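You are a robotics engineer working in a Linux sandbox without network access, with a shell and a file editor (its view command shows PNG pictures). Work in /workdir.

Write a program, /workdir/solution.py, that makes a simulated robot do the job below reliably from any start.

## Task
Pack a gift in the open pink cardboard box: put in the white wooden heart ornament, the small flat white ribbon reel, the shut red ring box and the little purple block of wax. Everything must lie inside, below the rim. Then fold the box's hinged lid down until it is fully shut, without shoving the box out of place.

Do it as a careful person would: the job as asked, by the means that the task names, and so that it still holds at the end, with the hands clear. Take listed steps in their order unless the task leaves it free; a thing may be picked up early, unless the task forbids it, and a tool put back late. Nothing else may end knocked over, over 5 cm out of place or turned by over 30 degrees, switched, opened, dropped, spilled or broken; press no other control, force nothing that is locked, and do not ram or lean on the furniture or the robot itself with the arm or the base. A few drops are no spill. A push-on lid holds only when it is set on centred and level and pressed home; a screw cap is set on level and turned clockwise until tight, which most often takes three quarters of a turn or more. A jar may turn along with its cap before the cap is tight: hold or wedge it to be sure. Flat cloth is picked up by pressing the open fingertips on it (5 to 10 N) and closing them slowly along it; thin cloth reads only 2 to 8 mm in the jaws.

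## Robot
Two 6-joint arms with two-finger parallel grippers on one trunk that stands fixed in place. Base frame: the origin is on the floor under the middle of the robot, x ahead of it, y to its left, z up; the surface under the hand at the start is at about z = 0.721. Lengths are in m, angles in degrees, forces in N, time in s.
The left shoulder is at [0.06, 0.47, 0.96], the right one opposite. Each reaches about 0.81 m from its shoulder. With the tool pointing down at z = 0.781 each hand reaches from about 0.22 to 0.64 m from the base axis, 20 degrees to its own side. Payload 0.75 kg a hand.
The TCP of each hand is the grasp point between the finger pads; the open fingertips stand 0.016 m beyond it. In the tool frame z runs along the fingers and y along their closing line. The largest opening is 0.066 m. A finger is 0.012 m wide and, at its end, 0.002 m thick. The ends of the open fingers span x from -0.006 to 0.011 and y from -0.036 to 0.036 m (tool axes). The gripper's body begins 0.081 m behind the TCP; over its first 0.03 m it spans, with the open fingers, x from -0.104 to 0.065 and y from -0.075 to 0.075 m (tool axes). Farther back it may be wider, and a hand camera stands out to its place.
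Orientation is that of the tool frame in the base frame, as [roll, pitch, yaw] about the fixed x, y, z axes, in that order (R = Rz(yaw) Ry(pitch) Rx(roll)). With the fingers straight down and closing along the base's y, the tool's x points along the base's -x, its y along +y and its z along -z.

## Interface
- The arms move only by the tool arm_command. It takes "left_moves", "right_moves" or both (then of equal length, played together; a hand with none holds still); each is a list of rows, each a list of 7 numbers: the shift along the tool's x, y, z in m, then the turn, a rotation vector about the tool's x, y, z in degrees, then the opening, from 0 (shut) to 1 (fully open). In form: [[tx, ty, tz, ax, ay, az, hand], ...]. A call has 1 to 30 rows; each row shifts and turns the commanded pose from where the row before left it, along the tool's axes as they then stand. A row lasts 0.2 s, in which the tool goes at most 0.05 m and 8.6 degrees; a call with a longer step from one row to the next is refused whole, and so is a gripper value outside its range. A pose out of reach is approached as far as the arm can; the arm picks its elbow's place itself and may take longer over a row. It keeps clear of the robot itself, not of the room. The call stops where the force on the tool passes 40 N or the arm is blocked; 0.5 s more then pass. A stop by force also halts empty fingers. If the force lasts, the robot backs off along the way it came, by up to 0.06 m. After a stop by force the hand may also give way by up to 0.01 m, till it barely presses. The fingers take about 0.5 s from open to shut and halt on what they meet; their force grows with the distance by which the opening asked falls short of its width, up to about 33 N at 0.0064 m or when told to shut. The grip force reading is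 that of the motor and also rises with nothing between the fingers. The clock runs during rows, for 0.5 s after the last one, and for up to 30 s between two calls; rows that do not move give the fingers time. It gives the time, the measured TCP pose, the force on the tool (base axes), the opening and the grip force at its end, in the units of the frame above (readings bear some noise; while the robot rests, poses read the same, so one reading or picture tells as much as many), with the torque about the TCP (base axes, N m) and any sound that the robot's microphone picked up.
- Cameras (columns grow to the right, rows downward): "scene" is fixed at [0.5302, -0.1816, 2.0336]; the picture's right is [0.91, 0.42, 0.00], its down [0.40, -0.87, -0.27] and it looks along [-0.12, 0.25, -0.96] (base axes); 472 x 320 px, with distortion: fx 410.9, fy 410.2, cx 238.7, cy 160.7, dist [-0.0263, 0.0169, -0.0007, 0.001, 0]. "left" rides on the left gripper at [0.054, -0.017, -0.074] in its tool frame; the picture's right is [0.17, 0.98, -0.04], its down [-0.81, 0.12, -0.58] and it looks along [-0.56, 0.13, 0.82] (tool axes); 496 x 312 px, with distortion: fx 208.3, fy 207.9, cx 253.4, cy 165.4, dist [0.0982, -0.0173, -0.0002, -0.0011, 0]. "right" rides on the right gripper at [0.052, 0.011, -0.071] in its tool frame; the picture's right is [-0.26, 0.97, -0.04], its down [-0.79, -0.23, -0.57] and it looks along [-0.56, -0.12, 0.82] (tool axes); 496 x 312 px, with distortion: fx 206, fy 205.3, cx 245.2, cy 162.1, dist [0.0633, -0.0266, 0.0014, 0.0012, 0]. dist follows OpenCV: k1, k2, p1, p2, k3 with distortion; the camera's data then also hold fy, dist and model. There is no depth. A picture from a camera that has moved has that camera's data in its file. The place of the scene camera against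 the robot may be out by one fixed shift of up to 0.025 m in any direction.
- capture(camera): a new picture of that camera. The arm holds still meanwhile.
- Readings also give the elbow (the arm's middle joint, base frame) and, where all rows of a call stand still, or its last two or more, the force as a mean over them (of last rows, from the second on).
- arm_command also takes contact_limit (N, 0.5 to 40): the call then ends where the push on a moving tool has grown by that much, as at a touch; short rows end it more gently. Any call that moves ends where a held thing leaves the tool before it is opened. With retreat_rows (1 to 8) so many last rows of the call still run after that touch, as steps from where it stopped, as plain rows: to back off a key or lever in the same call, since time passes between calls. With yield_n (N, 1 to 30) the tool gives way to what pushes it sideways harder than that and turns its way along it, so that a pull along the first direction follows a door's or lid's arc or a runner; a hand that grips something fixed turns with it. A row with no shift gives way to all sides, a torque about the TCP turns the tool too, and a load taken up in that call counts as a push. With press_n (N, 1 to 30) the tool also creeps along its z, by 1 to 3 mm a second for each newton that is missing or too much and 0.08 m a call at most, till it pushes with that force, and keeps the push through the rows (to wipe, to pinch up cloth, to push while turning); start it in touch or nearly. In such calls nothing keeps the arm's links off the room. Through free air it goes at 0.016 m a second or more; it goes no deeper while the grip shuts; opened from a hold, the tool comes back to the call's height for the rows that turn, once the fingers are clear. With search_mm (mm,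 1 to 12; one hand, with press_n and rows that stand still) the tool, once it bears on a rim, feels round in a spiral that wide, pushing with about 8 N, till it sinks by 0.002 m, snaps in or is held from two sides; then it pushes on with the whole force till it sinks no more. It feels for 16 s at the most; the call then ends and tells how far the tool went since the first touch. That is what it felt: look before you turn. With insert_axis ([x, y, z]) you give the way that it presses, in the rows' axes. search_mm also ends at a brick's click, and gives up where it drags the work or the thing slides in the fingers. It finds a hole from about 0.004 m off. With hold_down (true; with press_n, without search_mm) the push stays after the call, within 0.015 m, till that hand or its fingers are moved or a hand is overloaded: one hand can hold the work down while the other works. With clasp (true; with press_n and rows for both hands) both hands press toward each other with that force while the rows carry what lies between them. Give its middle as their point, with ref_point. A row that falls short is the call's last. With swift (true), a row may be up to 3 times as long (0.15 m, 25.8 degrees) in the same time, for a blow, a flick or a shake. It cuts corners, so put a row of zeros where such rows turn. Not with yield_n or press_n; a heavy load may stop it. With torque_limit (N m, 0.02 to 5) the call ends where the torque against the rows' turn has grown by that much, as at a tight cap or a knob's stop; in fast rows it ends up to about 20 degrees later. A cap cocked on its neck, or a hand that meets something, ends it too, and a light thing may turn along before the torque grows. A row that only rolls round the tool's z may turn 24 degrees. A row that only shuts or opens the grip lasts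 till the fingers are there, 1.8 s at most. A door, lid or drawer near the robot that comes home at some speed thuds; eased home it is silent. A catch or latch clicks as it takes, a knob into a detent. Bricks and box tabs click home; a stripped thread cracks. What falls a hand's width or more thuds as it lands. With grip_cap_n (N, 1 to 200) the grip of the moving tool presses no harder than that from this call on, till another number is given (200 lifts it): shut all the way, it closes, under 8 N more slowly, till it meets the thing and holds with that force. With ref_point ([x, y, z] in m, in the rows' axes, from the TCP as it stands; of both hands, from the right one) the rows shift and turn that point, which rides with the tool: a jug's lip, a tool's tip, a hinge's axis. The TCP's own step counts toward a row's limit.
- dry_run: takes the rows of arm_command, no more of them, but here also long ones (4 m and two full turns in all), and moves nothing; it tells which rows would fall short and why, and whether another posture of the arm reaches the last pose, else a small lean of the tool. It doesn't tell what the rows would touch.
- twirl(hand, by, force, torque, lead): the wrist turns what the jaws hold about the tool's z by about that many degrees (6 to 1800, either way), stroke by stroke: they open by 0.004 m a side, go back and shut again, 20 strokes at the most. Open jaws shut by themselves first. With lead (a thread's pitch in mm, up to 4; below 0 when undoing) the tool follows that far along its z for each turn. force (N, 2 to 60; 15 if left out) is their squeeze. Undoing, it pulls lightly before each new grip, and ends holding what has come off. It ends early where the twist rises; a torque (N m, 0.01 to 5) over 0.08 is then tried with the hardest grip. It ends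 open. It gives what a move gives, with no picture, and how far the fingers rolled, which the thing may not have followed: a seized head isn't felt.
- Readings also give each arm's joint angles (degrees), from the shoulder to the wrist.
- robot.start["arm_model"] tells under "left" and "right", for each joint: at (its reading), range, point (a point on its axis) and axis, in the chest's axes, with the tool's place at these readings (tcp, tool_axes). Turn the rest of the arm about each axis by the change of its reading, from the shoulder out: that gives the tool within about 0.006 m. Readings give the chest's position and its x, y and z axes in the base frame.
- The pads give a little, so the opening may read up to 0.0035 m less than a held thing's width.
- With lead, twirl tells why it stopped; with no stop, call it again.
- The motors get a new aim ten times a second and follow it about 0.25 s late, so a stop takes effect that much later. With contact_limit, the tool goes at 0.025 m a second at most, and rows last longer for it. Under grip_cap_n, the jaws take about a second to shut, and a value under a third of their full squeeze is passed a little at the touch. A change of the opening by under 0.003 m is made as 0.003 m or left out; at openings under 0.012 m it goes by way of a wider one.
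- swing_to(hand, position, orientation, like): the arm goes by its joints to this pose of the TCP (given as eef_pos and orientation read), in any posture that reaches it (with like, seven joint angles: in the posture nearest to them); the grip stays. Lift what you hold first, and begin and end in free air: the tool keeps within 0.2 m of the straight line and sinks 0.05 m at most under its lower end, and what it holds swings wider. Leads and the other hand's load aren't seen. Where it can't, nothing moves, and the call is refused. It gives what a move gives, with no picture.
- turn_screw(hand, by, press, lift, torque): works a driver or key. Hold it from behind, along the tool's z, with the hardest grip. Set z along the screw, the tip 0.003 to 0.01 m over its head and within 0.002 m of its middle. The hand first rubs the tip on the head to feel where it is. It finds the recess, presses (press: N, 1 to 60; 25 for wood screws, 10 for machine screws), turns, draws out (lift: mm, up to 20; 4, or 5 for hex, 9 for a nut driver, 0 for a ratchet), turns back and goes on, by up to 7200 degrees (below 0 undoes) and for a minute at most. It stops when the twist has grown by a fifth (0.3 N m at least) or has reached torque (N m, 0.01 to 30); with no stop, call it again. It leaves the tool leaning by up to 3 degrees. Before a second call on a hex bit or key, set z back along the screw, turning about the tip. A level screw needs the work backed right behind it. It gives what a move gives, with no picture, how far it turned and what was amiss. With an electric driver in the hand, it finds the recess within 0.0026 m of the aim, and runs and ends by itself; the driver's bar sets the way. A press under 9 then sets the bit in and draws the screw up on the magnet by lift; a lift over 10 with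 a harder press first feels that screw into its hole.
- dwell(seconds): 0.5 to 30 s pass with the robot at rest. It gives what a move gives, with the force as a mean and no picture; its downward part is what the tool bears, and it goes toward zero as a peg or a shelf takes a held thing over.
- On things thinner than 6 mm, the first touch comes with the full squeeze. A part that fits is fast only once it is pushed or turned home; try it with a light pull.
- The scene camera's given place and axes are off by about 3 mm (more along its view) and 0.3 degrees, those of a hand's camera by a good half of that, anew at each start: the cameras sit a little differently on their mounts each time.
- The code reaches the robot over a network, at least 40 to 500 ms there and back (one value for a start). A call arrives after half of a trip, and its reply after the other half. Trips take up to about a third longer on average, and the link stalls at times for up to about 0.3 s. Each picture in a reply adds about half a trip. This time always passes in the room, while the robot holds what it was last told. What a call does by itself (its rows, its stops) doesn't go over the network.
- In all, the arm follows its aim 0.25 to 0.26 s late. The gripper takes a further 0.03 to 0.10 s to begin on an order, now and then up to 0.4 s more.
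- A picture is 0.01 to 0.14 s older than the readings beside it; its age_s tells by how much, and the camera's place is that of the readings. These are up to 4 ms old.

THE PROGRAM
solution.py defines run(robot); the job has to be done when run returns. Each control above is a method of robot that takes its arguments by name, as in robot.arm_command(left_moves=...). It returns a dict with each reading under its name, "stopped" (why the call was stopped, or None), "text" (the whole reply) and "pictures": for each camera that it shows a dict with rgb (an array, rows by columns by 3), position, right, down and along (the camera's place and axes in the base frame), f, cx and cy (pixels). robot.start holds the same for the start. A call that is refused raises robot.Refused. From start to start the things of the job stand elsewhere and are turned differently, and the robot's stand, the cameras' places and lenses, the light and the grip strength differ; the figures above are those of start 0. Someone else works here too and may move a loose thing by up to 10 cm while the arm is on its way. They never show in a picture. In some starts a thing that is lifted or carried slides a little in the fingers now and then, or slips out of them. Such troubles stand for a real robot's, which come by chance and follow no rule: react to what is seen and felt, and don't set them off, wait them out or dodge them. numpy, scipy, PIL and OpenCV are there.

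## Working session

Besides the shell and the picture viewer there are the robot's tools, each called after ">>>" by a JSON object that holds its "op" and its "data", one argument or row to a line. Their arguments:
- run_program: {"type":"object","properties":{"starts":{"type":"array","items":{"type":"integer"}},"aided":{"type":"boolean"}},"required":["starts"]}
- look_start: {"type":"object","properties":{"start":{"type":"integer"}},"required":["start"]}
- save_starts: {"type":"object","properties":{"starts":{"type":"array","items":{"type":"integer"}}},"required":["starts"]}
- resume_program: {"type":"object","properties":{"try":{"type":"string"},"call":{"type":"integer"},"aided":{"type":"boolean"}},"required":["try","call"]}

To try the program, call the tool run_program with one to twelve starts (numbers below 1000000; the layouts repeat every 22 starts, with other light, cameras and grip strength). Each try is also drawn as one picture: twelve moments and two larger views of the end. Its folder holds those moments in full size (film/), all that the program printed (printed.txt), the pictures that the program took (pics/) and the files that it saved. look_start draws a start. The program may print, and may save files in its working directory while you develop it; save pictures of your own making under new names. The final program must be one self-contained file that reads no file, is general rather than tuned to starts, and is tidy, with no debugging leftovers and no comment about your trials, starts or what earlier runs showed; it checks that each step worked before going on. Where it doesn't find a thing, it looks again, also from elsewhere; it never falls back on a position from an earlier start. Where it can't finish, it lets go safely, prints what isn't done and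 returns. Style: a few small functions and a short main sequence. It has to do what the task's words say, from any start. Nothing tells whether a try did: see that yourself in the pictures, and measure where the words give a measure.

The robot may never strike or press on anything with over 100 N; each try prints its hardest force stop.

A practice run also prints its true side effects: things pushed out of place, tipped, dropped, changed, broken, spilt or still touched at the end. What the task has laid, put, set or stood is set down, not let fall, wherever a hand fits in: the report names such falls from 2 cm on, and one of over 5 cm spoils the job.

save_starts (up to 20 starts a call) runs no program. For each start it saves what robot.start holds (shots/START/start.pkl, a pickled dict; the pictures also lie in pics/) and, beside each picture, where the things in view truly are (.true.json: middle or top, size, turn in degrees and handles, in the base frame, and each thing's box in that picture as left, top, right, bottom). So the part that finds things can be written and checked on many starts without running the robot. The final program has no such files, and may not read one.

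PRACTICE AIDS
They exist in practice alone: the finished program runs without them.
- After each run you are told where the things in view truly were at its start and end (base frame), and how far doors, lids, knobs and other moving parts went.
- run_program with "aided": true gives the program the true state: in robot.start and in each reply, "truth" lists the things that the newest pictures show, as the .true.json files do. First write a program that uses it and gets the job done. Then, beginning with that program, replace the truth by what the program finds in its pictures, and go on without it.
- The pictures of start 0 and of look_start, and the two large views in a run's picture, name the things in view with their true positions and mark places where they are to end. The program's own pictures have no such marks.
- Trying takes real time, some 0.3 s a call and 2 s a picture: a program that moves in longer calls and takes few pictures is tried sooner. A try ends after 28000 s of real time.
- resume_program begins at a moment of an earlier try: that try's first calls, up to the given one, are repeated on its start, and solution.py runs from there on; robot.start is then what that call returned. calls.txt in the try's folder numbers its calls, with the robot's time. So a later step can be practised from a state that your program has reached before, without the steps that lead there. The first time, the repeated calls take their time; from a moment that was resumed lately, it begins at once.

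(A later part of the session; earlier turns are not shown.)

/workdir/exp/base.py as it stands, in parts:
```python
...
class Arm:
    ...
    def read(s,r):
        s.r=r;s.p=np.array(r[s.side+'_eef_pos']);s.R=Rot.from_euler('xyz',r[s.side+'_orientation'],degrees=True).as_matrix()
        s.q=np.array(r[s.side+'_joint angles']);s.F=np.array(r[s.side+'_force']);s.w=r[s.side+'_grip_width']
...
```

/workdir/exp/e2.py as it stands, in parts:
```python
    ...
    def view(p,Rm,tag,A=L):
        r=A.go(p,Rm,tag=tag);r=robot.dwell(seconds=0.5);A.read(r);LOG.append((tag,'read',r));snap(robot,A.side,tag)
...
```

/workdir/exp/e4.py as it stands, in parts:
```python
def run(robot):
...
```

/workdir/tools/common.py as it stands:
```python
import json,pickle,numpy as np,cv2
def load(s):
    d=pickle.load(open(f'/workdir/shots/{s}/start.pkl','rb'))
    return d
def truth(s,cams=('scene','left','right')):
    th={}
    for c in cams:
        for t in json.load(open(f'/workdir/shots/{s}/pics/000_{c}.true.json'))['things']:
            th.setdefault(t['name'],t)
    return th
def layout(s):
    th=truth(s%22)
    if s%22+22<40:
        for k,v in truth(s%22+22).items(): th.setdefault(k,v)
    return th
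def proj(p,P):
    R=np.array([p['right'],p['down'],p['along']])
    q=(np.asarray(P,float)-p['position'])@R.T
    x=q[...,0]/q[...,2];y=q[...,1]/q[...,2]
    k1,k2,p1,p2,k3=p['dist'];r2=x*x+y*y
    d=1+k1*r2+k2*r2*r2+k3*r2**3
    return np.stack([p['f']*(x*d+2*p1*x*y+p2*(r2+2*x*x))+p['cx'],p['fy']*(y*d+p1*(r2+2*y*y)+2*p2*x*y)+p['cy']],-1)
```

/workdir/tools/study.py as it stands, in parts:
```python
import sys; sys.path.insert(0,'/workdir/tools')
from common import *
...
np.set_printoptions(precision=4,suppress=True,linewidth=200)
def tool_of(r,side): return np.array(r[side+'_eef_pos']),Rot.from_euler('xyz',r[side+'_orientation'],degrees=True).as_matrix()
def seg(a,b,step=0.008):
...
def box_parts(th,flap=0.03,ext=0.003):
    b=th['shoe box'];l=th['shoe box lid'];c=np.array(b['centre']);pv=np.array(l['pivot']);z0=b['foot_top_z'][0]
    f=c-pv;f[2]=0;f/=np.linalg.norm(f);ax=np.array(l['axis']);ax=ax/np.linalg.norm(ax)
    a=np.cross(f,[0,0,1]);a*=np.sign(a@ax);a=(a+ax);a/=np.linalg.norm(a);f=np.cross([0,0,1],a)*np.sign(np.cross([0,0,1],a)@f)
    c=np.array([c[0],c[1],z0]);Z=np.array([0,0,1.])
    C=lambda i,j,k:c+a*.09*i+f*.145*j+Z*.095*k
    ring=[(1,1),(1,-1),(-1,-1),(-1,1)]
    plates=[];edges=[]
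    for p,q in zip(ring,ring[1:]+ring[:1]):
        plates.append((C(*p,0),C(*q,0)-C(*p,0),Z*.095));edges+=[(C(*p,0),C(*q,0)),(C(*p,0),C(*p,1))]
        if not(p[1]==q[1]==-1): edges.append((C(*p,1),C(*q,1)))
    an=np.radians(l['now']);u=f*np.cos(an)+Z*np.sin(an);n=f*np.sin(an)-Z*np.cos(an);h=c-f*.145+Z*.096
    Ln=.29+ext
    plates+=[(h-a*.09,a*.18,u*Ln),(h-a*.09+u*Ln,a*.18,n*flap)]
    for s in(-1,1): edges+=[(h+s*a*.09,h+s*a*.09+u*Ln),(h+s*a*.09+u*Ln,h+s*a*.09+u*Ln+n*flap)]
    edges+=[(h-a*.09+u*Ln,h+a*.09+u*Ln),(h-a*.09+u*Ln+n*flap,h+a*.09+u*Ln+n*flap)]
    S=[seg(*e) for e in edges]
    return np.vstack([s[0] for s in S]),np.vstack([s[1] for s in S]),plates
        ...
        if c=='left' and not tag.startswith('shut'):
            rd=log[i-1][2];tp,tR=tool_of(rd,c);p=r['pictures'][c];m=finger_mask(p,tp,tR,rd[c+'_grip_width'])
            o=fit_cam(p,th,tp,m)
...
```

View /workdir/view/a.png

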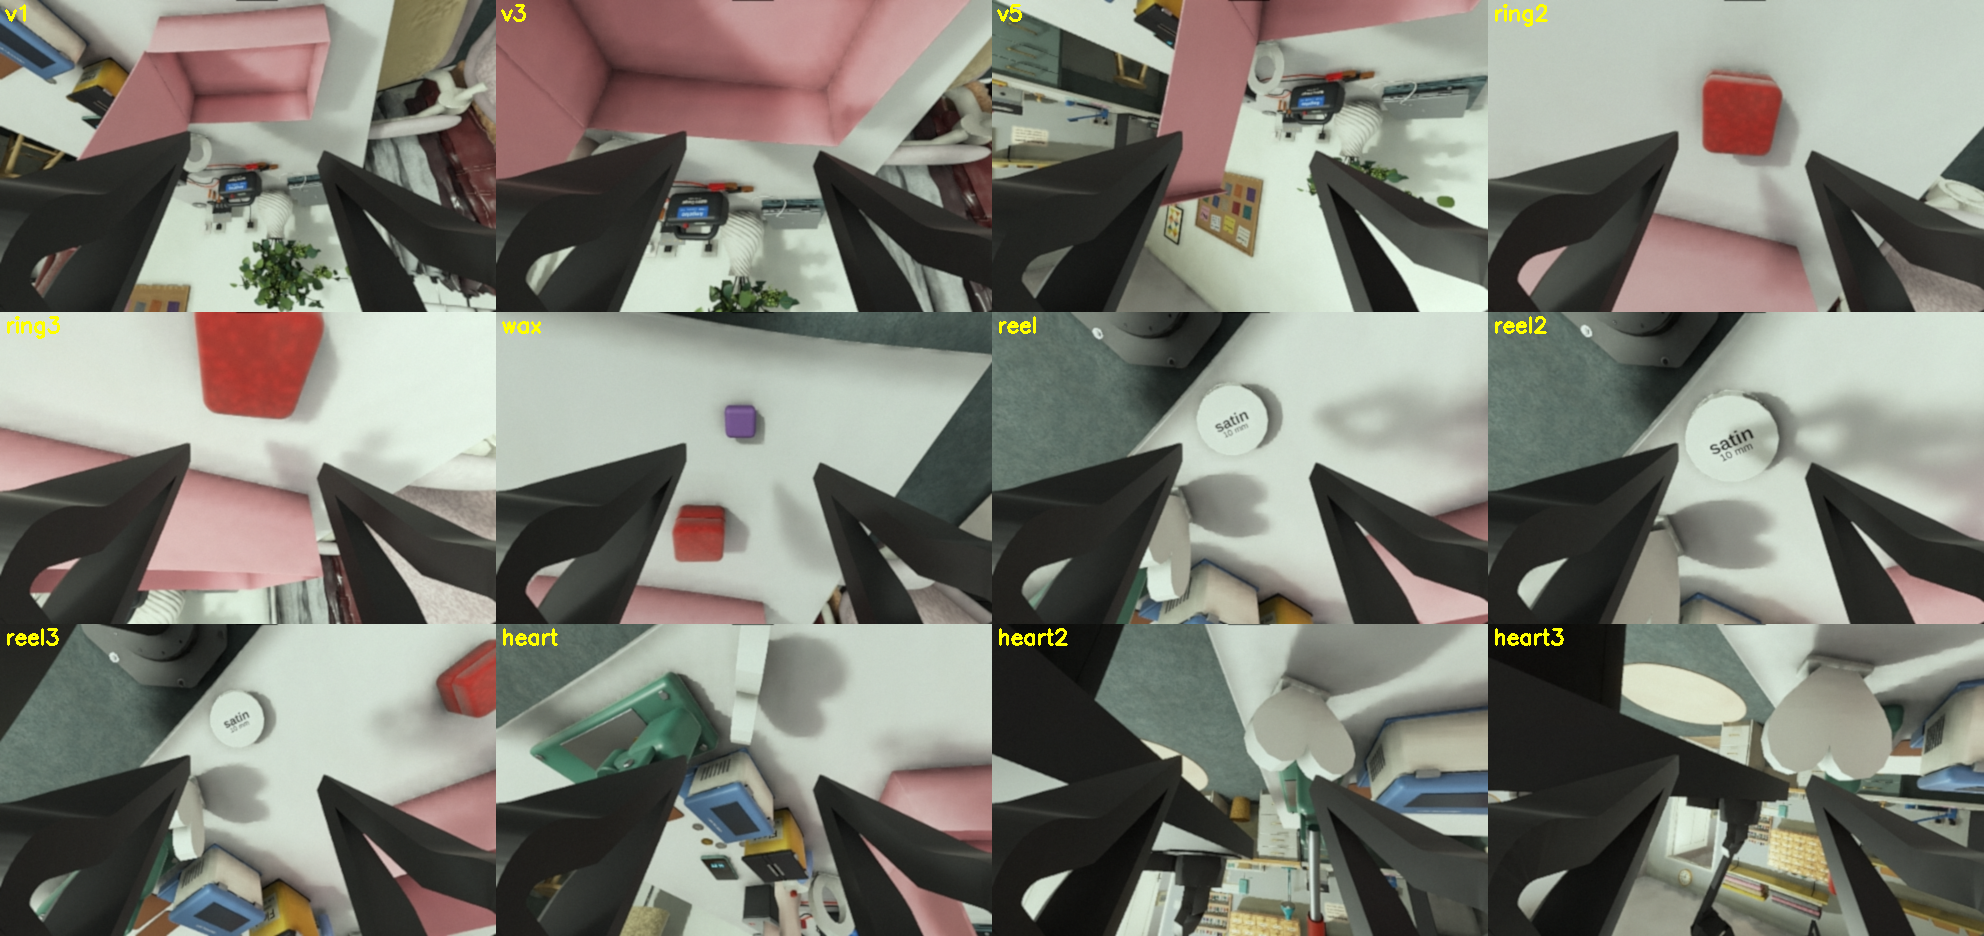

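```bash
cd /workdir; cat > /tmp/c.py <<'E'
import sys; sys.path.insert(0,'tools')
from common import *
np.set_printoptions(precision=2,suppress=True,linewidth=220)
def white(rgb):
    f=cv2.blur(rgb.astype(np.float32),(3,3))[::2,::2].reshape(-1,3)+5
    f=f[f.mean(1)>np.percentile(f.mean(1),60)]
    c=np.log(f[:,[0,2]]/f[:,1:2]);m=np.zeros(2)
    for r in(.25,.15,.08,.05,.04): m=np.median(c[np.linalg.norm(c-m,axis=1)<r],0)
    k=np.linalg.norm(c-m,axis=1)<.05
    return np.median(f[k],0)
for s in range(0,40,2):
    p=load(s)['pictures']['scene'];th=layout(s);w=white(p['rgb']);im=cv2.blur(p['rgb'].astype(np.float32),(2,2))/w
    out=[]
    for n,dz in(('shoe box',-.04),('ring box',.025),('wax melt',.007),('ribbon reel',.007),('heart ornament',.035)):
        if n not in th: continue
        u=proj(p,np.array(th[n]['centre'])+[0,0,dz]).round().astype(int)
        pat=im[max(0,u[1]-5):u[1]+6,max(0,u[0]-5):u[0]+6].reshape(-1,3)
        key={'shoe box':-abs(pat[:,0]-np.median(pat[:,0])),'ring box':pat[:,0]-pat[:,1],'wax melt':pat[:,2]-pat[:,1]}.get(n,pat.sum(1))
        out.append(str(pat[np.argsort(key)[-6:]].mean(0)))
    print(s,w.round(),*out)
print()
for s in range(0,40,4):
    print(s,[white(load(s)['pictures'][c]['rgb']).round() for c in('scene','left','right')])
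p=load(0)['pictures']['left'];print({k:v for k,v in p.items() if k!='rgb'})
E
python /tmp/c.py
```

```text
0 [218. 231. 227.] [0.97 0.66 0.71] [0.91 0.26 0.25] [0.68 0.51 0.84] [1.12 1.1  1.12] [1.12 1.1  1.12]
2 [174. 172. 188.] [0.76 0.42 0.49] [0.83 0.22 0.26] [0.55 0.39 0.68] [1.24 1.24 1.23] [1.23 1.24 1.22]
4 [188. 189. 175.] [0.87 0.52 0.58] [0.91 0.3  0.32] [0.57 0.38 0.69] [1.31 1.32 1.32] [1.23 1.24 1.24]
6 [148. 138. 131.] [0.99 0.61 0.69] [1.22 0.36 0.32] [0.89 0.65 1.1 ] [1.58 1.57 1.65] [1.69 1.69 1.78]
8 [197. 171. 161.] [0.8  0.44 0.55] [1.01 0.28 0.39] [0.65 0.42 0.78] [1.19 1.19 1.25] [0.97 0.98 0.99]
10 [178. 171. 173.] [0.74 0.4  0.5 ] [0.88 0.23 0.33] [0.6  0.43 0.74] [1.17 1.2  1.2 ] [1.15 1.18 1.2 ]
12 [147. 136. 143.] [1.14 0.75 0.79] [0.94 0.31 0.25] [0.73 0.54 0.91] [1.59 1.58 1.59] [1.55 1.54 1.55]
14 [211. 217. 215.] [1.04 0.62 0.7 ] [1.04 0.34 0.38] [0.76 0.56 0.91] [1.15 1.16 1.15] [1.2  1.18 1.19]
16 [176. 164. 172.] [1.22 0.85 0.93] [1.09 0.35 0.32] [0.82 0.62 1.02] [1.42 1.46 1.47] [1.39 1.42 1.42]
18 [191. 201. 187.] [0.86 0.51 0.62] [0.76 0.19 0.29] [0.55 0.38 0.69] [1.15 1.15 1.18] [1.01 1.   1.  ]
20 [188. 192. 176.] [1.21 0.84 0.9 ] [0.98 0.28 0.21] [0.78 0.55 0.97] [1.33 1.32 1.34] [1.15 1.15 1.15]
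22 [167. 151. 151.] [1.19 0.81 0.87] [0.95 0.32 0.3 ] [0.71 0.51 0.88] [1.42 1.44 1.44] [1.46 1.49 1.5 ]
24 [245. 244. 216.] [0.71 0.41 0.45] [0.84 0.27 0.29] [0.63 0.45 0.77] [1.04 1.04 1.1 ] [1.04 1.04 1.11]
26 [186. 173. 169.] [0.99 0.57 0.6 ] [0.93 0.32 0.25] [0.49 0.34 0.58] [1.36 1.39 1.43] [1.35 1.37 1.4 ]
28 [156. 164. 155.] [1.24 0.94 0.99] [0.94 0.27 0.21] [0.76 0.53 0.91] [1.34 1.34 1.34] [1.35 1.35 1.35]
30 [180. 169. 167.] [0.91 0.56 0.58] [1.04 0.35 0.3 ] [0.72 0.49 0.84] [1.42 1.44 1.48] [1.33 1.33 1.35]
32 [154. 154. 158.] [0.84 0.44 0.5 ] [0.98 0.25 0.27] [0.67 0.47 0.85] [1.33 1.35 1.33] [1.32 1.36 1.37]
34 [150. 147. 139.] [0.97 0.61 0.69] [0.82 0.24 0.26] [0.66 0.48 0.84] [1.32 1.32 1.32] [1.35 1.36 1.36]
36 [209. 190. 192.] [1.   0.58 0.67] [1.03 0.28 0.32] [0.76 0.53 0.94] [1.22 1.34 1.32] [1.22 1.34 1.33]
38 [221. 215. 213.] [1.02 0.74 0.81] [0.85 0.23 0.24] [0.57 0.42 0.7 ] [1.07 1.09 1.08] [1.07 1.1  1.09]

0 [array([218., 231., 227.], dtype=float32), array([211., 221., 208.], dtype=float32), array([260., 260., 259.], dtype=float32)]
4 [array([188., 189., 175.], dtype=float32), array([221., 203., 215.], dtype=float32), array([190., 186., 181.], dtype=float32)]
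8 [array([197., 171., 161.], dtype=float32), array([235., 212., 201.], dtype=float32), array([204., 191., 179.], dtype=float32)]
12 [array([147., 136., 143.], dtype=float32), array([151., 149., 132.], dtype=float32), array([136., 132., 131.], dtype=float32)]
16 [array([176., 164., 172.], dtype=float32), array([182., 192., 179.], dtype=float32), array([161., 147., 155.], dtype=float32)]
20 [array([188., 192., 176.], dtype=float32), array([172., 168., 172.], dtype=float32), array([172., 159., 163.], dtype=float32)]
24 [array([245., 244., 216.], dtype=float32), array([211., 230., 219.], dtype=float32), array([226., 220., 213.], dtype=float32)]
28 [array([156., 164., 155.], dtype=float32), array([175., 166., 182.], dtype=float32), array([198., 190., 186.], dtype=float32)]
32 [array([154., 154., 158.], dtype=float32), array([169., 166., 167.], dtype=float32), array([193., 191., 191.], dtype=float32)]
36 [array([209., 190., 192.], dtype=float32), array([188., 190., 199.], dtype=float32), array([204., 207., 189.], dtype=float32)]
{'position': array([0.22, 0.21, 1.28]), 'right': array([-0.17,  0.98,  0.05]), 'down': array([0.81, 0.11, 0.57]), 'along': array([ 0.56,  0.14, -0.82]), 'f': 208.3, 'cx': 253.4, 'cy': 165.4, 'fy': 207.9, 'dist': array([ 0.1 , -0.02, -0.  , -0.  ,  0.  ]), 'model': 'radial', 'age_s': 0.024}
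```

```bash
mkdir -p /workdir/src; cd /workdir/src
cat > a_kin.py <<'E'
"""Pack four gifts in the pink box and fold its lid shut.

All places are in the base frame. Lengths are in m and angles in radians.
"""
from collections import namedtuple

import cv2
import numpy as np
from scipy import ndimage
from scipy.spatial import ConvexHull
from scipy.spatial.transform import Rotation

DEG = np.pi / 180
UP = np.array([0.0, 0.0, 1.0])
RNG = np.random.default_rng(0)


# ---------------------------------------------------------------- geometry

def turn(axis, angle):
    """Rotation matrices about the x, y or z axis (0, 1, 2)."""
    angle = np.asarray(angle, float)
    j, k = (axis + 1) % 3, (axis + 2) % 3
    R = np.zeros(angle.shape + (3, 3))
    R[..., axis, axis] = 1
    R[..., j, j] = R[..., k, k] = np.cos(angle)
    R[..., k, j] = np.sin(angle)
    R[..., j, k] = -np.sin(angle)
    return R


def frame(R=np.eye(3), p=(0, 0, 0)):
    """4 x 4 poses from rotations and positions."""
    p = np.asarray(p, float)
    T = np.zeros(np.broadcast_shapes(R.shape[:-2], p.shape[:-1]) + (4, 4))
    T[..., :3, :3], T[..., :3, 3], T[..., 3, 3] = R, p, 1
    return T


def apply(T, points):
    return points @ T[..., :3, :3].swapaxes(-1, -2) + T[..., None, :3, 3]


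def grid(*values):
    """Every combination of the values, one to a row."""
    return np.stack(np.meshgrid(*values, indexing="ij"), -1).reshape(-1, len(values)).astype(float)


def norm(v):
    return np.linalg.norm(v, axis=-1)


# ---------------------------------------------------------------- the arms' kinematics

SHOULDER = {"left": np.array([0.06, 0.47, 0.96]), "right": np.array([0.06, -0.47, 0.96])}
UPPER_ARM, FOREARM, HAND, CRANK = np.hypot(0.3, 0.05955), 0.3, 0.1997, np.arctan2(0.05955, 0.3)
FLANGE = turn(1, 90 * DEG)


def forward(side, q):
    """The tool's pose for joint angles [waist, shoulder, elbow, roll, wrist, spin]."""
    fore = turn(2, q[..., 0]) @ turn(1, q[..., 1] + q[..., 2] - 90 * DEG)
    R = fore @ turn(0, q[..., 3]) @ turn(1, q[..., 4]) @ turn(0, q[..., 5]) @ FLANGE
    return frame(R, elbow(side, q) + FOREARM * fore[..., 0] + HAND * R[..., 2])


def elbow(side, q):
    return SHOULDER[side] + UPPER_ARM * (turn(2, q[..., 0]) @ turn(1, q[..., 1] + CRANK))[..., 2]


def inverse(side, T):
    """Joint angles for tool poses; a pose out of reach gives a straight elbow."""
    wrist = T[..., :3, 3] - HAND * T[..., :3, 2] - SHOULDER[side]
    d = norm(wrist)
    waist = np.arctan2(wrist[..., 1], wrist[..., 0])
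    lift = np.arccos(np.clip((UPPER_ARM ** 2 + d ** 2 - FOREARM ** 2) / (2 * UPPER_ARM * d), -1, 1))
    bend = np.arccos(np.clip((d ** 2 - UPPER_ARM ** 2 - FOREARM ** 2) / (2 * UPPER_ARM * FOREARM), -1, 1))
    shoulder = np.arccos(wrist[..., 2] / d) - lift - CRANK
    fore = turn(2, waist) @ turn(1, shoulder + bend + CRANK - 90 * DEG)
    M = fore.swapaxes(-1, -2) @ T[..., :3, :3] @ FLANGE.T
    return np.stack([waist, shoulder, bend + CRANK, np.arctan2(M[..., 1, 0], -M[..., 2, 0]),
                     np.arccos(np.clip(M[..., 0, 0], -1, 1)), np.arctan2(M[..., 0, 1], M[..., 0, 2])], -1)


def read_pose(reply, side):
    R = Rotation.from_euler("xyz", reply[side + "_orientation"], degrees=True).as_matrix()
    return frame(R, reply[side + "_eef_pos"])


E
cat > /tmp/h.py <<'E'
import pickle,cv2,numpy as np
log=pickle.load(open('/workdir/runs/004_start0/log.pkl','rb'))
ims=[]
for tag,c,r in log:
    if c=='left':
        im=r['pictures'][c]['rgb'][:,:,::-1]
        b={'heart2':(235,30),'heart3':(255,10),'reel2':(165,50),'reel3':(380,0),'wax':(130,130)}.get(tag)
        if b: 
            x,y=b;x=min(x,496-160);ims.append(cv2.resize(im[y:y+160,x:x+160],None,fx=4,fy=4,interpolation=cv2.INTER_CUBIC))
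cv2.imwrite('/workdir/view/a.png',np.hstack([ims[1],ims[2],ims[4]]))
E
python /tmp/h.py
```

```text
(no output)
```

View /workdir/view/a.png

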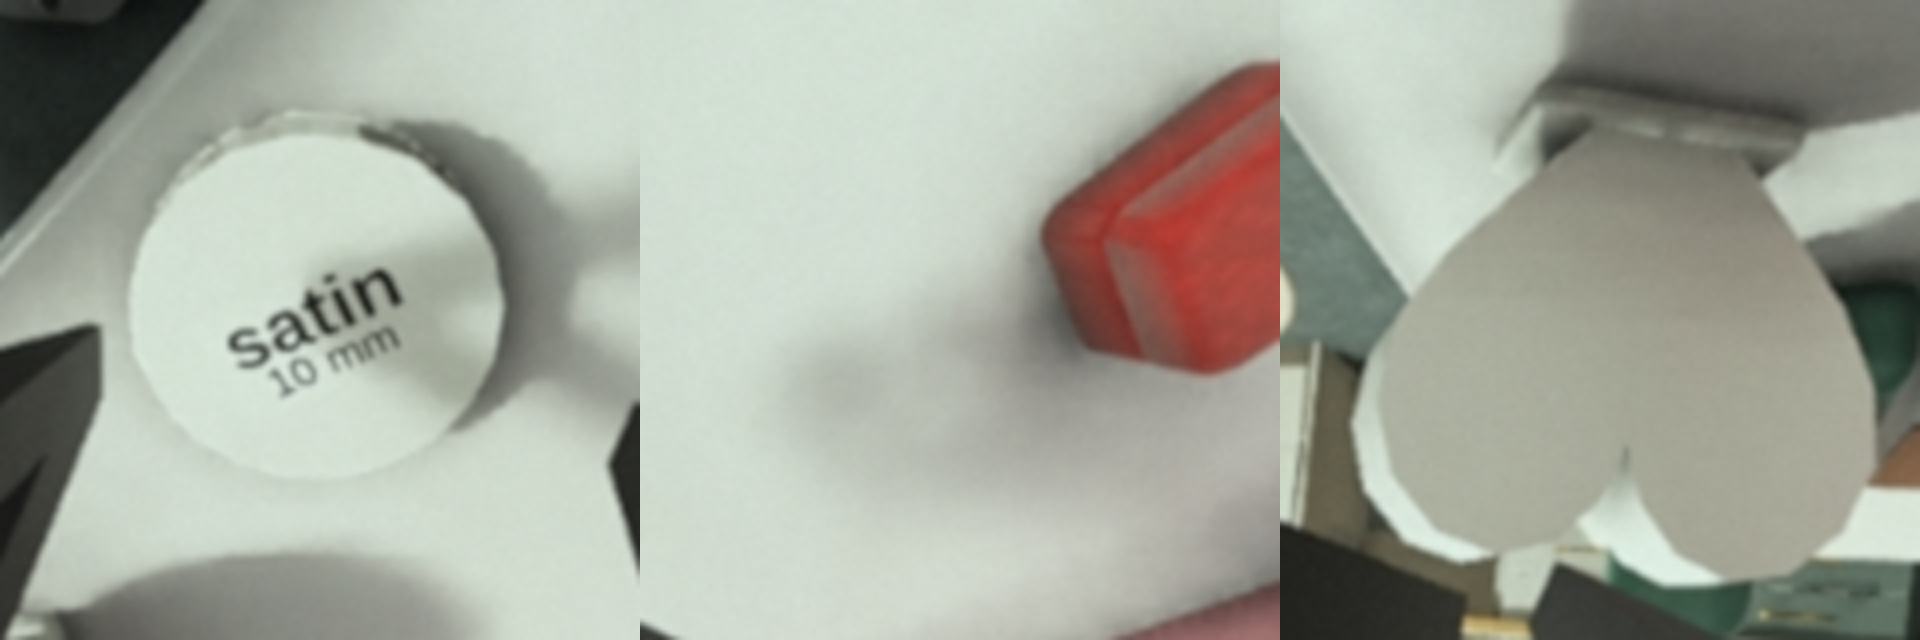

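```bash
cd /workdir/src
cat > b_world.py <<'E'
# ---------------------------------------------------------------- the things and what is known of them

GIFTS = ("heart", "reel", "ring box", "wax")
SIZE = {"heart": np.array([0.094, 0.022, 0.083]), "reel": np.array([0.056, 0.056, 0.014]),
        "ring box": np.array([0.048, 0.048, 0.035]), "wax": np.array([0.024, 0.024, 0.014])}
LENGTH, WIDTH, HEIGHT, CARD, FLAP = 0.29, 0.18, 0.095, 0.003, 0.03
HINGE = np.array([-LENGTH / 2, 0, HEIGHT + 0.001])
Edges = namedtuple("Edges", "middle along one other")


def cuboid(low, high):
    return grid(*zip(low, high))


def rounded(size, corner, bevel):
    """Corners of a block that stands on z = 0, with rounded upright edges and bevelled rims."""
    a = (np.arange(16) + 0.5) * np.pi / 8
    ray = np.c_[np.cos(a), np.sin(a)]
    layers = (bevel, 0), (0.3 * bevel, 0.3 * bevel), (0, bevel)
    return np.vstack([np.c_[np.sign(ray) * (size[:2] / 2 - corner) + ray * (corner - inset), np.full(16, z)]
                      for inset, rise in layers for z in (rise, size[2] - rise)])


def heart_solids():
    t = np.linspace(0.3, 2.4, 11)
    x, z = np.sin(t) ** 3, 13 * np.cos(t) - 5 * np.cos(2 * t) - 2 * np.cos(3 * t) - np.cos(4 * t)
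    x, z = np.r_[x, 0] * SIZE["heart"][0] / 2, np.interp(np.r_[z, z[-1]], (z.min(), z.max()), (0.006, 0.083))
    lobes = [np.vstack([np.c_[s * x, 0 * x + y, z] for y in (-0.009, 0.009)]) for s in (-1, 1)]
    return lobes + [cuboid((-0.03, -0.011, 0), (0.03, 0.011, 0.006))]


def edges_of(solids, step):
    """Short pieces of the edges of convex solids, each with the normals of the two faces that meet in it."""
    rows = []
    for corners in solids:
        hull = ConvexHull(corners)
        for i, k in np.ndindex(hull.neighbors.shape):
            j = hull.neighbors[i, k]
            one, other = hull.equations[[i, j], :3]
            if i < j and one @ other < 0.9999:
                a, b = corners[np.delete(hull.simplices[i], k)]
                n = int(np.ceil(norm(b - a) / step))
                along = (b - a) / n * np.sign(np.cross(one, other) @ (b - a))
                rows += [(a + (b - a) * (m + 0.5) / n, along, one, other) for m in range(n)]
    return Edges(*np.array(rows).swapaxes(0, 1))


LID_PLATES = [((0, -WIDTH / 2, 0), (LENGTH + 0.003, WIDTH / 2, CARD)),
              ((LENGTH, -WIDTH / 2, -FLAP), (LENGTH + 0.003, WIDTH / 2, 0))]
BOX_PLATES = [((-LENGTH / 2, y, 0), (LENGTH / 2, y + CARD, HEIGHT)) for y in (-WIDTH / 2, WIDTH / 2 - CARD)] + \
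             [((x, -WIDTH / 2, 0), (x + CARD, WIDTH / 2, HEIGHT)) for x in (-LENGTH / 2, LENGTH / 2 - CARD)]
SOLIDS = {"box": [cuboid((-LENGTH / 2, -WIDTH / 2, 0), (LENGTH / 2, WIDTH / 2, HEIGHT))],
          "lid": [cuboid(*plate) for plate in LID_PLATES], "heart": heart_solids(),
          "reel": [rounded(SIZE["reel"], 0.028, 0)], "ring box": [rounded(SIZE["ring box"], 0.006, 0.004)],
          "wax": [rounded(SIZE["wax"], 0.004, 0.003)]}
EDGES = {name: edges_of(solids, 0.008 if name in GIFTS else 0.012) for name, solids in SOLIDS.items()}

# The unknowns, each with how far it may be off at first. A body has x, y, yaw and the log of its scale.
DOUBT = {"table": [0.006], "lid": [4 * DEG], "scene": [0.005] * 3 + [0.012] * 3,
         **{side: np.array([2, 1, 1, 3, 2, 2]) * DEG for side in SHOULDER},
         **{name: [0.015, 0.015, 8 * DEG, 0.015] for name in ("box",) + GIFTS}}
SLOT = {name: np.arange(end - len(doubt), end)
        for (name, doubt), end in zip(DOUBT.items(), np.cumsum([len(d) for d in DOUBT.values()]))}


class World:
    """The estimate of the things' places and of the cameras' and joints' errors, with its covariance."""

    def __init__(self):
        self.cov = np.diag(np.concatenate(list(DOUBT.values())) ** 2)
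        self.x = np.zeros(len(self.cov))
        self.x[SLOT["table"]], self.x[SLOT["lid"]] = 0.721, 101 * DEG
        self.known, self.packed = [], []

    @property
    def table(self):
        return self.x[SLOT["table"][0]]

    def pose(self, name, x=None):
        """A body's frame, scaled to its size; x may hold many trial estimates."""
        x = self.x if x is None else x
        if name == "lid":
            return self.pose("box", x) @ frame(turn(1, -x[..., SLOT["lid"][0]]), HINGE)
        px, py, yaw, scale = np.moveaxis(x[..., SLOT[name]], -1, 0)
        z = x[..., SLOT["table"][0]] + CARD * (name in self.packed)
        return frame(turn(2, yaw) * np.exp(scale)[..., None, None], np.stack([px, py, z], -1))

    def blocks(self, without=()):
        """Every known body as cuboids: a frame, and the lowest and highest corner in it."""
        plates = {"box": BOX_PLATES, "lid": LID_PLATES}
        return [(self.pose(name), np.array(low), np.array(high)) for name in self.known if name not in without
                for low, high in plates.get(name) or [(SIZE[name] * (-0.5, -0.5, 0), SIZE[name] * (0.5, 0.5, 1))]]


E
cat > c_see.py <<'E'
# ---------------------------------------------------------------- seeing

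# Per body: the mix of red, green and blue in which it stands out, and a contrast that counts as half an edge.
CONTRAST = {"box": ((1, -1, 0), 0.06), "lid": ((1, -1, 0), 0.06), "ring box": ((1, -1.3, 0), 0.1),
            "wax": ((-0.3, -0.9, 1), 0.07), "heart": ((0, 0.7, 0.3), 0.04), "reel": ((0, 0.7, 0.3), 0.04)}
WHITE = ("heart", "reel")
FINGER = np.array([(x, y, z) for z, xs, ys in ((0.018, (-0.007, 0.009), (-0.002, 0.004)),
                                               (-0.03, (-0.021, 0.025), (-0.001, 0.025)),
                                               (-0.058, (-0.025, 0.033), (-0.001, 0.031))) for x in xs for y in ys])


def camera_pose(picture):
    axes = Rotation.from_matrix(np.array([picture[k] for k in ("right", "down", "along")]).T)
    return frame(axes.as_matrix(), picture["position"])


def white_point(rgb):
    """The colour of the bright, near-neutral surfaces in a picture."""
    pixels = cv2.blur(rgb.astype(np.float32), (3, 3))[::2, ::2].reshape(-1, 3) + 5
    pixels = pixels[pixels.mean(1) >= np.percentile(pixels.mean(1), 60)]
    tint, middle = np.log(pixels[:, ::2] / pixels[:, 1:2]), np.zeros(2)
    for radius in (0.25, 0.15, 0.08, 0.05, 0.05):
        near = norm(tint - middle) <= max(radius, norm(tint - middle).min())
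        middle = np.median(tint[near], 0)
    return np.median(pixels[near], 0)


class View:
    """An undistorted, white-balanced picture and how its camera is mounted."""

    def __init__(self, picture, white, camera, mount=None, opening=0.0):
        self.camera, self.mount, self.given = camera, mount, camera_pose(picture)
        self.K = np.array([[picture["f"], 0, picture["cx"]], [0, picture["fy"], picture["cy"]], [0, 0, 1]])
        rgb = picture["rgb"].astype(np.float32) / white
        maps = cv2.initUndistortRectifyMap(self.K, np.array(picture["dist"]), None, self.K, rgb.shape[1::-1], cv2.CV_32FC1)
        self.rgb = cv2.remap(rgb, *maps, cv2.INTER_CUBIC, borderMode=cv2.BORDER_REPLICATE)
        self.open = cv2.remap(np.ones(rgb.shape[:2], np.uint8), *maps, cv2.INTER_NEAREST)
        self.open = ndimage.binary_erosion(self.open, iterations=3).astype(np.uint8)
        self.slopes = {}
        if mount is not None:
            self.q = inverse(camera, self.given @ np.linalg.inv(mount))
            for sign in (-1, 1):
                self.blank((FINGER + (0, opening / 2, 0)) * (1, sign, 1))

    def blank(self, corners):
        """Leave out what a convex solid covers; its corners are in the tool frame."""
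        points = apply(np.linalg.inv(self.mount), corners)
        points[:, 2] = np.maximum(points[:, 2], 0.004)
        hull = cv2.convexHull(self.pixels(points).astype(np.int32))
        cv2.polylines(cv2.fillConvexPoly(self.open, hull, 0), [hull], True, 0, 5)

    def pose(self, x):
        """The camera's true pose under the estimate x."""
        error = x[..., SLOT[self.camera]]
        if self.mount is not None:
            return forward(self.camera, self.q + error) @ self.mount
        tilt = turn(0, error[..., 0]) @ turn(1, error[..., 1]) @ turn(2, error[..., 2])
        return self.given @ frame(tilt, error[..., 3:])

    def pixels(self, points):
        depth = points[..., 2:]
        return np.where(depth > 0.003, points @ self.K[:2].T / np.maximum(depth, 0.003), -1)

    def at(self, image, pixels):
        column = np.clip(pixels[..., 0] + 0.5, 0, image.shape[1] - 1).astype(int)
        return image[np.clip(pixels[..., 1] + 0.5, 0, image.shape[0] - 1).astype(int), column]

    def slope(self, name, blur):
        """The picture's gradient in a body's colour mix, in units of its contrast."""
        mix, contrast = CONTRAST[name]
        if (mix, blur) not in self.slopes:
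            image = cv2.GaussianBlur(self.rgb @ np.float32(mix), (0, 0), blur) * np.float32(np.hypot(blur, 1) * 2.5 / contrast)
            self.slopes[mix, blur] = np.dstack(np.gradient(image)[::-1])
        return self.slopes[mix, blur]


def support(name, slope, inward):
    """0 to 1: how well a gradient bears out an edge that has the body on this side."""
    across = (slope * inward).sum(-1)
    aslant = np.abs(slope[..., 0] * inward[..., 1] - slope[..., 1] * inward[..., 0])
    strength = np.maximum((np.abs(across) if name in WHITE else across) - aslant, 0)
    return strength / (strength + 1)


def outline(world, view, name, trials):
    """The edge pieces that face the camera in each trial: which trial, which piece, pixel, inward normal, length."""
    edges, T = EDGES[name], np.linalg.inv(view.pose(trials)) @ world.pose(name, trials)
    eye = np.linalg.inv(T)[:, :3, 3]
    one, other = (eye @ n.T > (n * edges.middle).sum(1) for n in (edges.one, edges.other))
    crease = ((edges.one * edges.other).sum(1) < 0.5) & (name in WHITE)
    trial, piece = np.nonzero((one != other) | (one & other & crease))
    R = T[trial, :3, :3]
    points = np.einsum("nij,nj->ni", R, edges.middle[piece]) + T[trial, :3, 3]
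    across = np.cross(points, np.einsum("nij,nj->ni", R, edges.along[piece]))[:, :2]
    length = norm(across) + 1e-12
    inward = across * (np.where(one[trial, piece], -1, 1) / length)[:, None]
    return trial, piece, view.pixels(points), inward, length * view.K[0, 0] / np.maximum(points[:, 2], 0.02) ** 2


def pierced(eye, points, blocks, beyond=1.0, shrink=0.0):
    """Whether the line of sight to each point, drawn out to beyond times its length, meets one of the cuboids."""
    hit = np.zeros(len(points), bool)
    for T, low, high in blocks:
        ends = apply(np.linalg.inv(T), np.vstack([eye, points]))
        t = (np.array([low + shrink, high - shrink])[:, None] - ends[0]) / (ends[1:] - ends[0] + 1e-12)
        hit |= np.maximum(t.min(0).max(1), 0) < np.minimum(t.max(0).min(1), beyond)
    return hit


def visible(world, view, name, x):
    """The points of a body's outline that the view shows, with inward normals and lengths in pixels."""
    _, piece, pixels, inward, length = outline(world, view, name, x[None])
    local, camera = EDGES[name].middle[piece], view.pose(x)
    points, eye = apply(world.pose(name, x), local), camera[:3, 3]
    if name in GIFTS:
        hidden = pierced(eye, points, world.blocks(without=[name], x=x))
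    else:
        beside = points - 2 * (inward @ camera[:3, :2].T) * norm(points - eye)[:, None] / view.K[0, 0]
        hidden = pierced(eye, beside, world.blocks(without=GIFTS, x=x), beyond=9)
    keep = (view.at(view.open, pixels) > 0) & ~hidden
    return local[keep], inward[keep], np.minimum(length[keep], 12)


def project(world, view, name, local, trials):
    return view.pixels(apply(np.linalg.inv(view.pose(trials)) @ world.pose(name, trials), local))


def align(world, view, names):
    """The likeliest of many estimates drawn from the present doubt, narrowed in a few rounds."""
    seen = [(name, *visible(world, view, name, world.x)) for name in names]
    root, best = np.linalg.cholesky(world.cov), np.zeros(len(world.x))
    for width, blur in ((1, 4), (0.4, 2), (0.15, 2)):
        draws = best + np.r_[np.zeros((1, len(best))), width * RNG.normal(size=(1500, len(best)))]
        trials, score = world.x + draws @ root.T, 0
        for name, local, inward, length in seen:
            pixels = project(world, view, name, local[::2], trials)
            fit = support(name, view.at(view.slope(name, blur), pixels), inward[::2]) * view.at(view.open, pixels)
            score = score + fit @ length[::2]
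        best = draws[np.argmax(score)]
    return world.x + root @ best


def measure(world, view, name, x, reach):
    """Seek each edge across its line. Gives how it moves with the unknowns, how far off it lies, its support and length."""
    local, inward, length = visible(world, view, name, x)
    if not len(local):
        return np.zeros((0, len(x))), length, length, length
    pixels = project(world, view, name, local, x + 1e-5 * np.eye(len(x) + 1, len(x), -1))
    jacobian = ((pixels[1:] - pixels[0]) * inward).sum(-1).T / 1e-5
    steps = np.linspace(-reach, reach, 33)
    line = np.float32(pixels[0, :, None] + steps[:, None] * inward[:, None])
    fit = support(name, cv2.remap(view.slope(name, 0.8), line, None, cv2.INTER_CUBIC), inward[:, None])
    peak = np.argmax(fit / (1 - fit) * np.exp(-0.5 * (steps / reach) ** 2), 1)
    return jacobian, steps[peak], fit[np.arange(len(peak)), peak] * (peak % 32 > 0), length


def refine(world, view, names, x):
    """An iterated Kalman step on the bodies' edges. Gives the estimate, its covariance and each body's match."""
    prior = np.linalg.inv(world.cov)
    for reach in (6, 4, 3, 2, 2, 2):
        parts = [measure(world, view, name, x, reach) for name in names]
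        J, offset, fit, length = (np.concatenate(column) for column in zip(*parts))
        step = np.zeros(len(x))
        for _ in range(3):
            weight = 0.25 * length * fit ** 2 / (1 + (3 * (offset - J @ step) / reach) ** 2)
            cov = np.linalg.inv(prior + (J.T * weight) @ J)
            step = cov @ ((J.T * weight) @ offset + prior @ (world.x - x))
        x = x + step
    match = {name: (np.average(fit * (abs(offset) < 1.3), weights=length), length.sum())
             for name, (_, offset, fit, length) in zip(names, parts) if len(length)}
    return x, (cov + cov.T) / 2, match


E
python - <<'E'
import re
s=open('/workdir/src/b_world.py').read()
s=s.replace('def blocks(self, without=()):','def blocks(self, without=(), x=None):').replace('return [(self.pose(name), np.array(low)','return [(self.pose(name, x), np.array(low)')
open('/workdir/src/b_world.py','w').write(s)
E
cat > ../tools/lib.py <<'E'
import sys,glob,pickle,os,time; sys.path.insert(0,'/workdir/tools')
from common import load,truth,layout
for f in sorted(glob.glob('/workdir/src/[a-z]_*.py')): exec(compile(open(f).read(),f,'exec'))
np.set_printoptions(precision=2,suppress=True,linewidth=220)
TRUE={'heart':'heart ornament','reel':'ribbon reel','ring box':'ring box','wax':'wax melt'}
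def true_world(th,tight=True):
    w=World();b=th['shoe box'];l=th['shoe box lid']
    w.x[SLOT['table']]=b['foot_top_z'][0];w.x[SLOT['lid']]=l['now']*DEG
    f=np.array(b['centre'])-l['pivot'];yaw=(b['yaw']+90)*DEG
    if np.cos(yaw)*f[0]+np.sin(yaw)*f[1]<0: yaw+=np.pi
    w.x[SLOT['box']]=[*b['centre'][:2],yaw,0];w.known=['box','lid']
    for n,t in TRUE.items():
        if t in th: w.x[SLOT[n]]=[*th[t]['centre'][:2],th[t]['yaw']*DEG,0];w.known.append(n)
    if tight:
        d=np.diag(w.cov).copy()
        for n in('box',)+GIFTS: d[SLOT[n]]=np.array([4e-4,4e-4,.3*DEG,.003])**2
        d[SLOT['table']]=4e-4**2;d[SLOT['lid']]=(.2*DEG)**2;w.cov=np.diag(d)
    return w
def draw(w,view,names,x=None,z=2,col=(0,255,0),im=None):
    x=w.x if x is None else x
    if im is None:
        im=np.clip(view.rgb[:,:,::-1]*190*(.6+.4*view.open[...,None]),0,255).astype(np.uint8);im=cv2.resize(im,None,fx=z,fy=z,interpolation=cv2.INTER_CUBIC)
    for n in names:
        l,inw,_=visible(w,view,n,x)
        for u,d in zip(project(w,view,n,l,x),inw):
            c=tuple(int(k) for k in (u+.5)*z*16-8);cv2.circle(im,c,12,col,-1,cv2.LINE_AA,4)
    return im
def sheet(ims,cols,out='/workdir/view/a.png'):
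    H=max(i.shape[0] for i in ims);W=max(i.shape[1] for i in ims);M=np.zeros(((len(ims)+cols-1)//cols*H,cols*W,3),np.uint8)
    for k,i in enumerate(ims): M[k//cols*H:k//cols*H+i.shape[0],k%cols*W:k%cols*W+i.shape[1]]=i
    cv2.imwrite(out,M)
def label(im,t): cv2.putText(im,str(t),(5,20),0,.6,(0,255,255),2);return im
def logged(run,tags=None):
    s=int(run.split('start')[1]);log=pickle.load(open(f'/workdir/runs/{run}/log.pkl','rb'));st=load(s);out=[]
    for c in SHOULDER:
        mount=np.linalg.inv(read_pose(st,c))@camera_pose(st['pictures'][c])
        es=[(i,tag,r['pictures'][c]) for i,(tag,cc,r) in enumerate(log) if cc==c and (tags is None or tag in tags)]
        if not es: continue
        white=np.median([white_point(p['rgb']) for _,_,p in es],0)
        for i,tag,p in es:
            v=View(p,white,c,mount,log[i-1][2][c+'_grip_width']);v.tag=tag;v.move=log[i-2][2];out.append(v)
    return s,out
E
cat > /tmp/t1.py <<'E'
exec(open('/workdir/tools/lib.py').read())
res={};ims=[]
for run in('007_start3','007_start13','007_start17'):
    s,views=logged(run,['v'])
    for v in views:
        w=true_world(layout(s));names=[n for n in w.known if n!='heart']
        t=time.time();x,cov,m=refine(w,v,names,align(w,v,names));sl=SLOT[v.camera]
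        res.setdefault((s,v.camera),[]).append((v.q,x[sl],cov[np.ix_(sl,sl)],v.move,m))
        if s==3:
            print(v.camera[0],(v.q/DEG).round(),x[sl]/DEG,np.sqrt(np.diag(cov))[sl]/DEG,{k[:3]:round(float(a),2) for k,(a,b) in m.items() if k in('box','lid')},round(time.time()-t,1))
            ims.append(draw(w,v,names,x,1))
pickle.dump(res,open('/tmp/res.pkl','wb'));sheet(ims[:8]+ims[14:22],4)
E
cd ..; python /tmp/t1.py
```

```text
l [ -52.   17.   63.   12.   68. -157.] [ 0.51  0.2   0.2  -0.54  1.82 -0.38] [0.66 0.47 0.8  0.8  0.58 0.63] {'box': 0.78, 'lid': 0.83} 0.1
l [-45.  49.  25.   1.  84. 170.] [ 1.06  0.09  0.24 -1.2   1.9   0.04] [0.37 0.45 0.85 0.58 0.5  0.36] {'box': 0.83} 0.1
l [ -7.  30.  31. -21. 112.  53.] [ 0.26  0.26  0.09 -0.39  1.9  -0.53] [0.34 0.5  0.86 0.31 0.48 0.46] {'box': 0.78, 'lid': 0.77} 0.1
l [-42.  32.  78.   7.  41. -61.] [ 0.53  0.71  0.05  0.68  1.1  -0.77] [0.87 0.72 0.78 1.71 1.18 1.39] {'box': 0.8} 0.1
l [-47.  21.  57.  13.  75.  63.] [ 0.81  0.63 -0.17 -0.67  1.8  -0.14] [0.38 0.45 0.8  0.51 0.56 0.54] {'box': 0.79, 'lid': 0.78} 0.1
l [-20.  -2.  96. -20.  55.  76.] [ 0.76  0.68 -0.34 -1.01  1.98 -0.31] [0.41 0.43 0.69 0.6  0.51 0.72] {'box': 0.81, 'lid': 0.76} 0.1
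l [-28.  -7. 125. -42.  26.  96.] [ 0.98  0.91 -0.52 -1.84  2.12  0.62] [0.43 0.34 0.48 1.04 0.55 1.2 ] {'box': 0.82, 'lid': 0.71} 0.1
l [-35.  32.  33.  -6.  89. 142.] [ 1.75  0.36  0.19 -2.12  1.69  0.63] [0.28 0.46 0.85 0.37 0.51 0.35] {'box': 0.79, 'lid': 0.77} 0.1
l [ -6.  34.  40. -29.  93.  82.] [ 0.44  0.07 -0.03 -0.56  1.97 -0.64] [0.31 0.5  0.85 0.38 0.45 0.48] {'box': 0.76, 'lid': 0.73} 0.1
l [-21.  42.  61. -33.  54. 106.] [ 1.16  0.76 -0.1  -2.13  1.67  0.37] [0.36 0.43 0.83 0.98 0.56 1.  ] {'box': 0.75, 'lid': 0.78} 0.1
l [-35.  29.  71.  -3.  43. 116.] [ 1.03  0.58 -0.59 -1.52  1.92  0.56] [0.15 0.35 0.71 0.4  0.63 0.46] {'box': 0.82, 'lid': 0.76} 0.1
l [-14.  28.  53. -28.  90. 146.] [ 1.09  0.53  0.02 -1.51  1.86  0.1 ] [0.41 0.48 0.84 0.39 0.51 0.59] {'box': 0.76, 'lid': 0.7} 0.1
l [  -3.  -12.  107.  -39.   54. -112.] [ 0.59  0.49 -0.07 -1.55  1.97  0.17] [0.57 0.56 0.73 0.81 0.42 1.03] {'box': 0.8, 'lid': 0.75} 0.1
l [-29.  44.  44. -16.  67. 101.] [ 0.15  0.19 -0.16  0.16  1.6  -1.19] [0.24 0.42 0.84 0.45 0.59 0.61] {'box': 0.8, 'lid': 0.81} 0.1
r [ 68.  49.  41. -25.  76.  44.] [ 1.22  0.4  -0.02 -0.74  0.01  0.17] [0.26 0.47 0.84 0.43 0.56 0.47] {'box': 0.54, 'lid': 0.7} 0.1
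r [ 45.  50.  31.  -5.  83. -16.] [ 0.41  0.32 -0.01 -0.5  -0.03 -0.54] [0.76 0.44 0.86 1.08 0.65 1.45] {'box': 0.79, 'lid': 0.44} 0.1
r [43. 38. 72. 14. 28. 45.] [-0.06  0.19 -0.17 -0.87  0.26 -0.44] [0.26 0.27 0.68 0.89 0.79 1.05] {'box': 0.76, 'lid': 0.81} 0.1
r [ 67.  38.  61. -34.  49.  83.] [-0.12  0.16 -0.07 -0.38  0.55 -0.96] [0.28 0.4  0.7  0.7  0.49 0.7 ] {'box': 0.77, 'lid': 0.82} 0.1
r [ 34. -20. 124.  35.  52.  50.] [ 0.79  0.25 -0.26 -1.11  0.01 -0.03] [0.69 0.34 0.65 0.73 0.75 1.03] {'box': 0.73, 'lid': 0.78} 0.1
r [ 50. -16. 115.   6.  41.  35.] [ 0.74  0.55 -0.58 -1.53  0.75  0.62] [0.65 0.34 0.57 1.   0.68 1.34] {'box': 0.78, 'lid': 0.75} 0.1
r [ 66.  34.  57. -29.  58. 106.] [-1.    0.19 -0.57  0.57  0.99 -2.95] [0.24 0.42 0.74 0.39 0.51 0.48] {'box': 0.77, 'lid': 0.77} 0.1
r [ 75.  33.  44. -30.  97.  80.] [-0.96 -0.1  -0.34  0.23  0.77 -2.91] [0.39 0.6  0.82 0.42 0.47 0.57] {'box': 0.79, 'lid': 0.74} 0.1
r [ 53.  40.  42. -24.  82. -42.] [ 0.17  0.02  0.19 -0.27  0.52 -0.66] [0.5  0.42 0.84 0.64 0.56 0.9 ] {'box': 0.79, 'lid': 0.81} 0.1
r [ 58.  36.  60. -39.  55. 152.] [-1.15  0.16 -0.09  0.7   0.1  -2.75] [0.38 0.43 0.69 0.98 0.57 0.59] {'box': 0.72, 'lid': 0.76} 0.1
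r [ 46.  37.  62. -17.  44. -92.] [ 0.02  0.2  -0.08 -0.25  0.63 -1.12] [0.25 0.34 0.69 0.56 0.57 0.57] {'box': 0.78} 0.1
r [  61.   37.   38.  -25.   87. -107.] [ 0.06 -0.04  0.19 -0.23  0.61 -1.34] [0.54 0.46 0.85 0.69 0.51 0.55] {'box': 0.78} 0.1
r [44. 43. 43. 12. 72. 20.] [ 0.09  0.38 -0.75 -0.39  0.81 -0.93] [0.45 0.39 0.78 0.69 0.59 0.81] {'box': 0.76, 'lid': 0.23} 0.1
r [ 54.  35.  54. -16.  84.  14.] [-0.01  0.68 -1.07 -0.24  1.1  -1.6 ] [0.42 0.36 0.65 0.5  0.5  0.75] {'box': 0.77, 'lid': 0.79} 0.1
```

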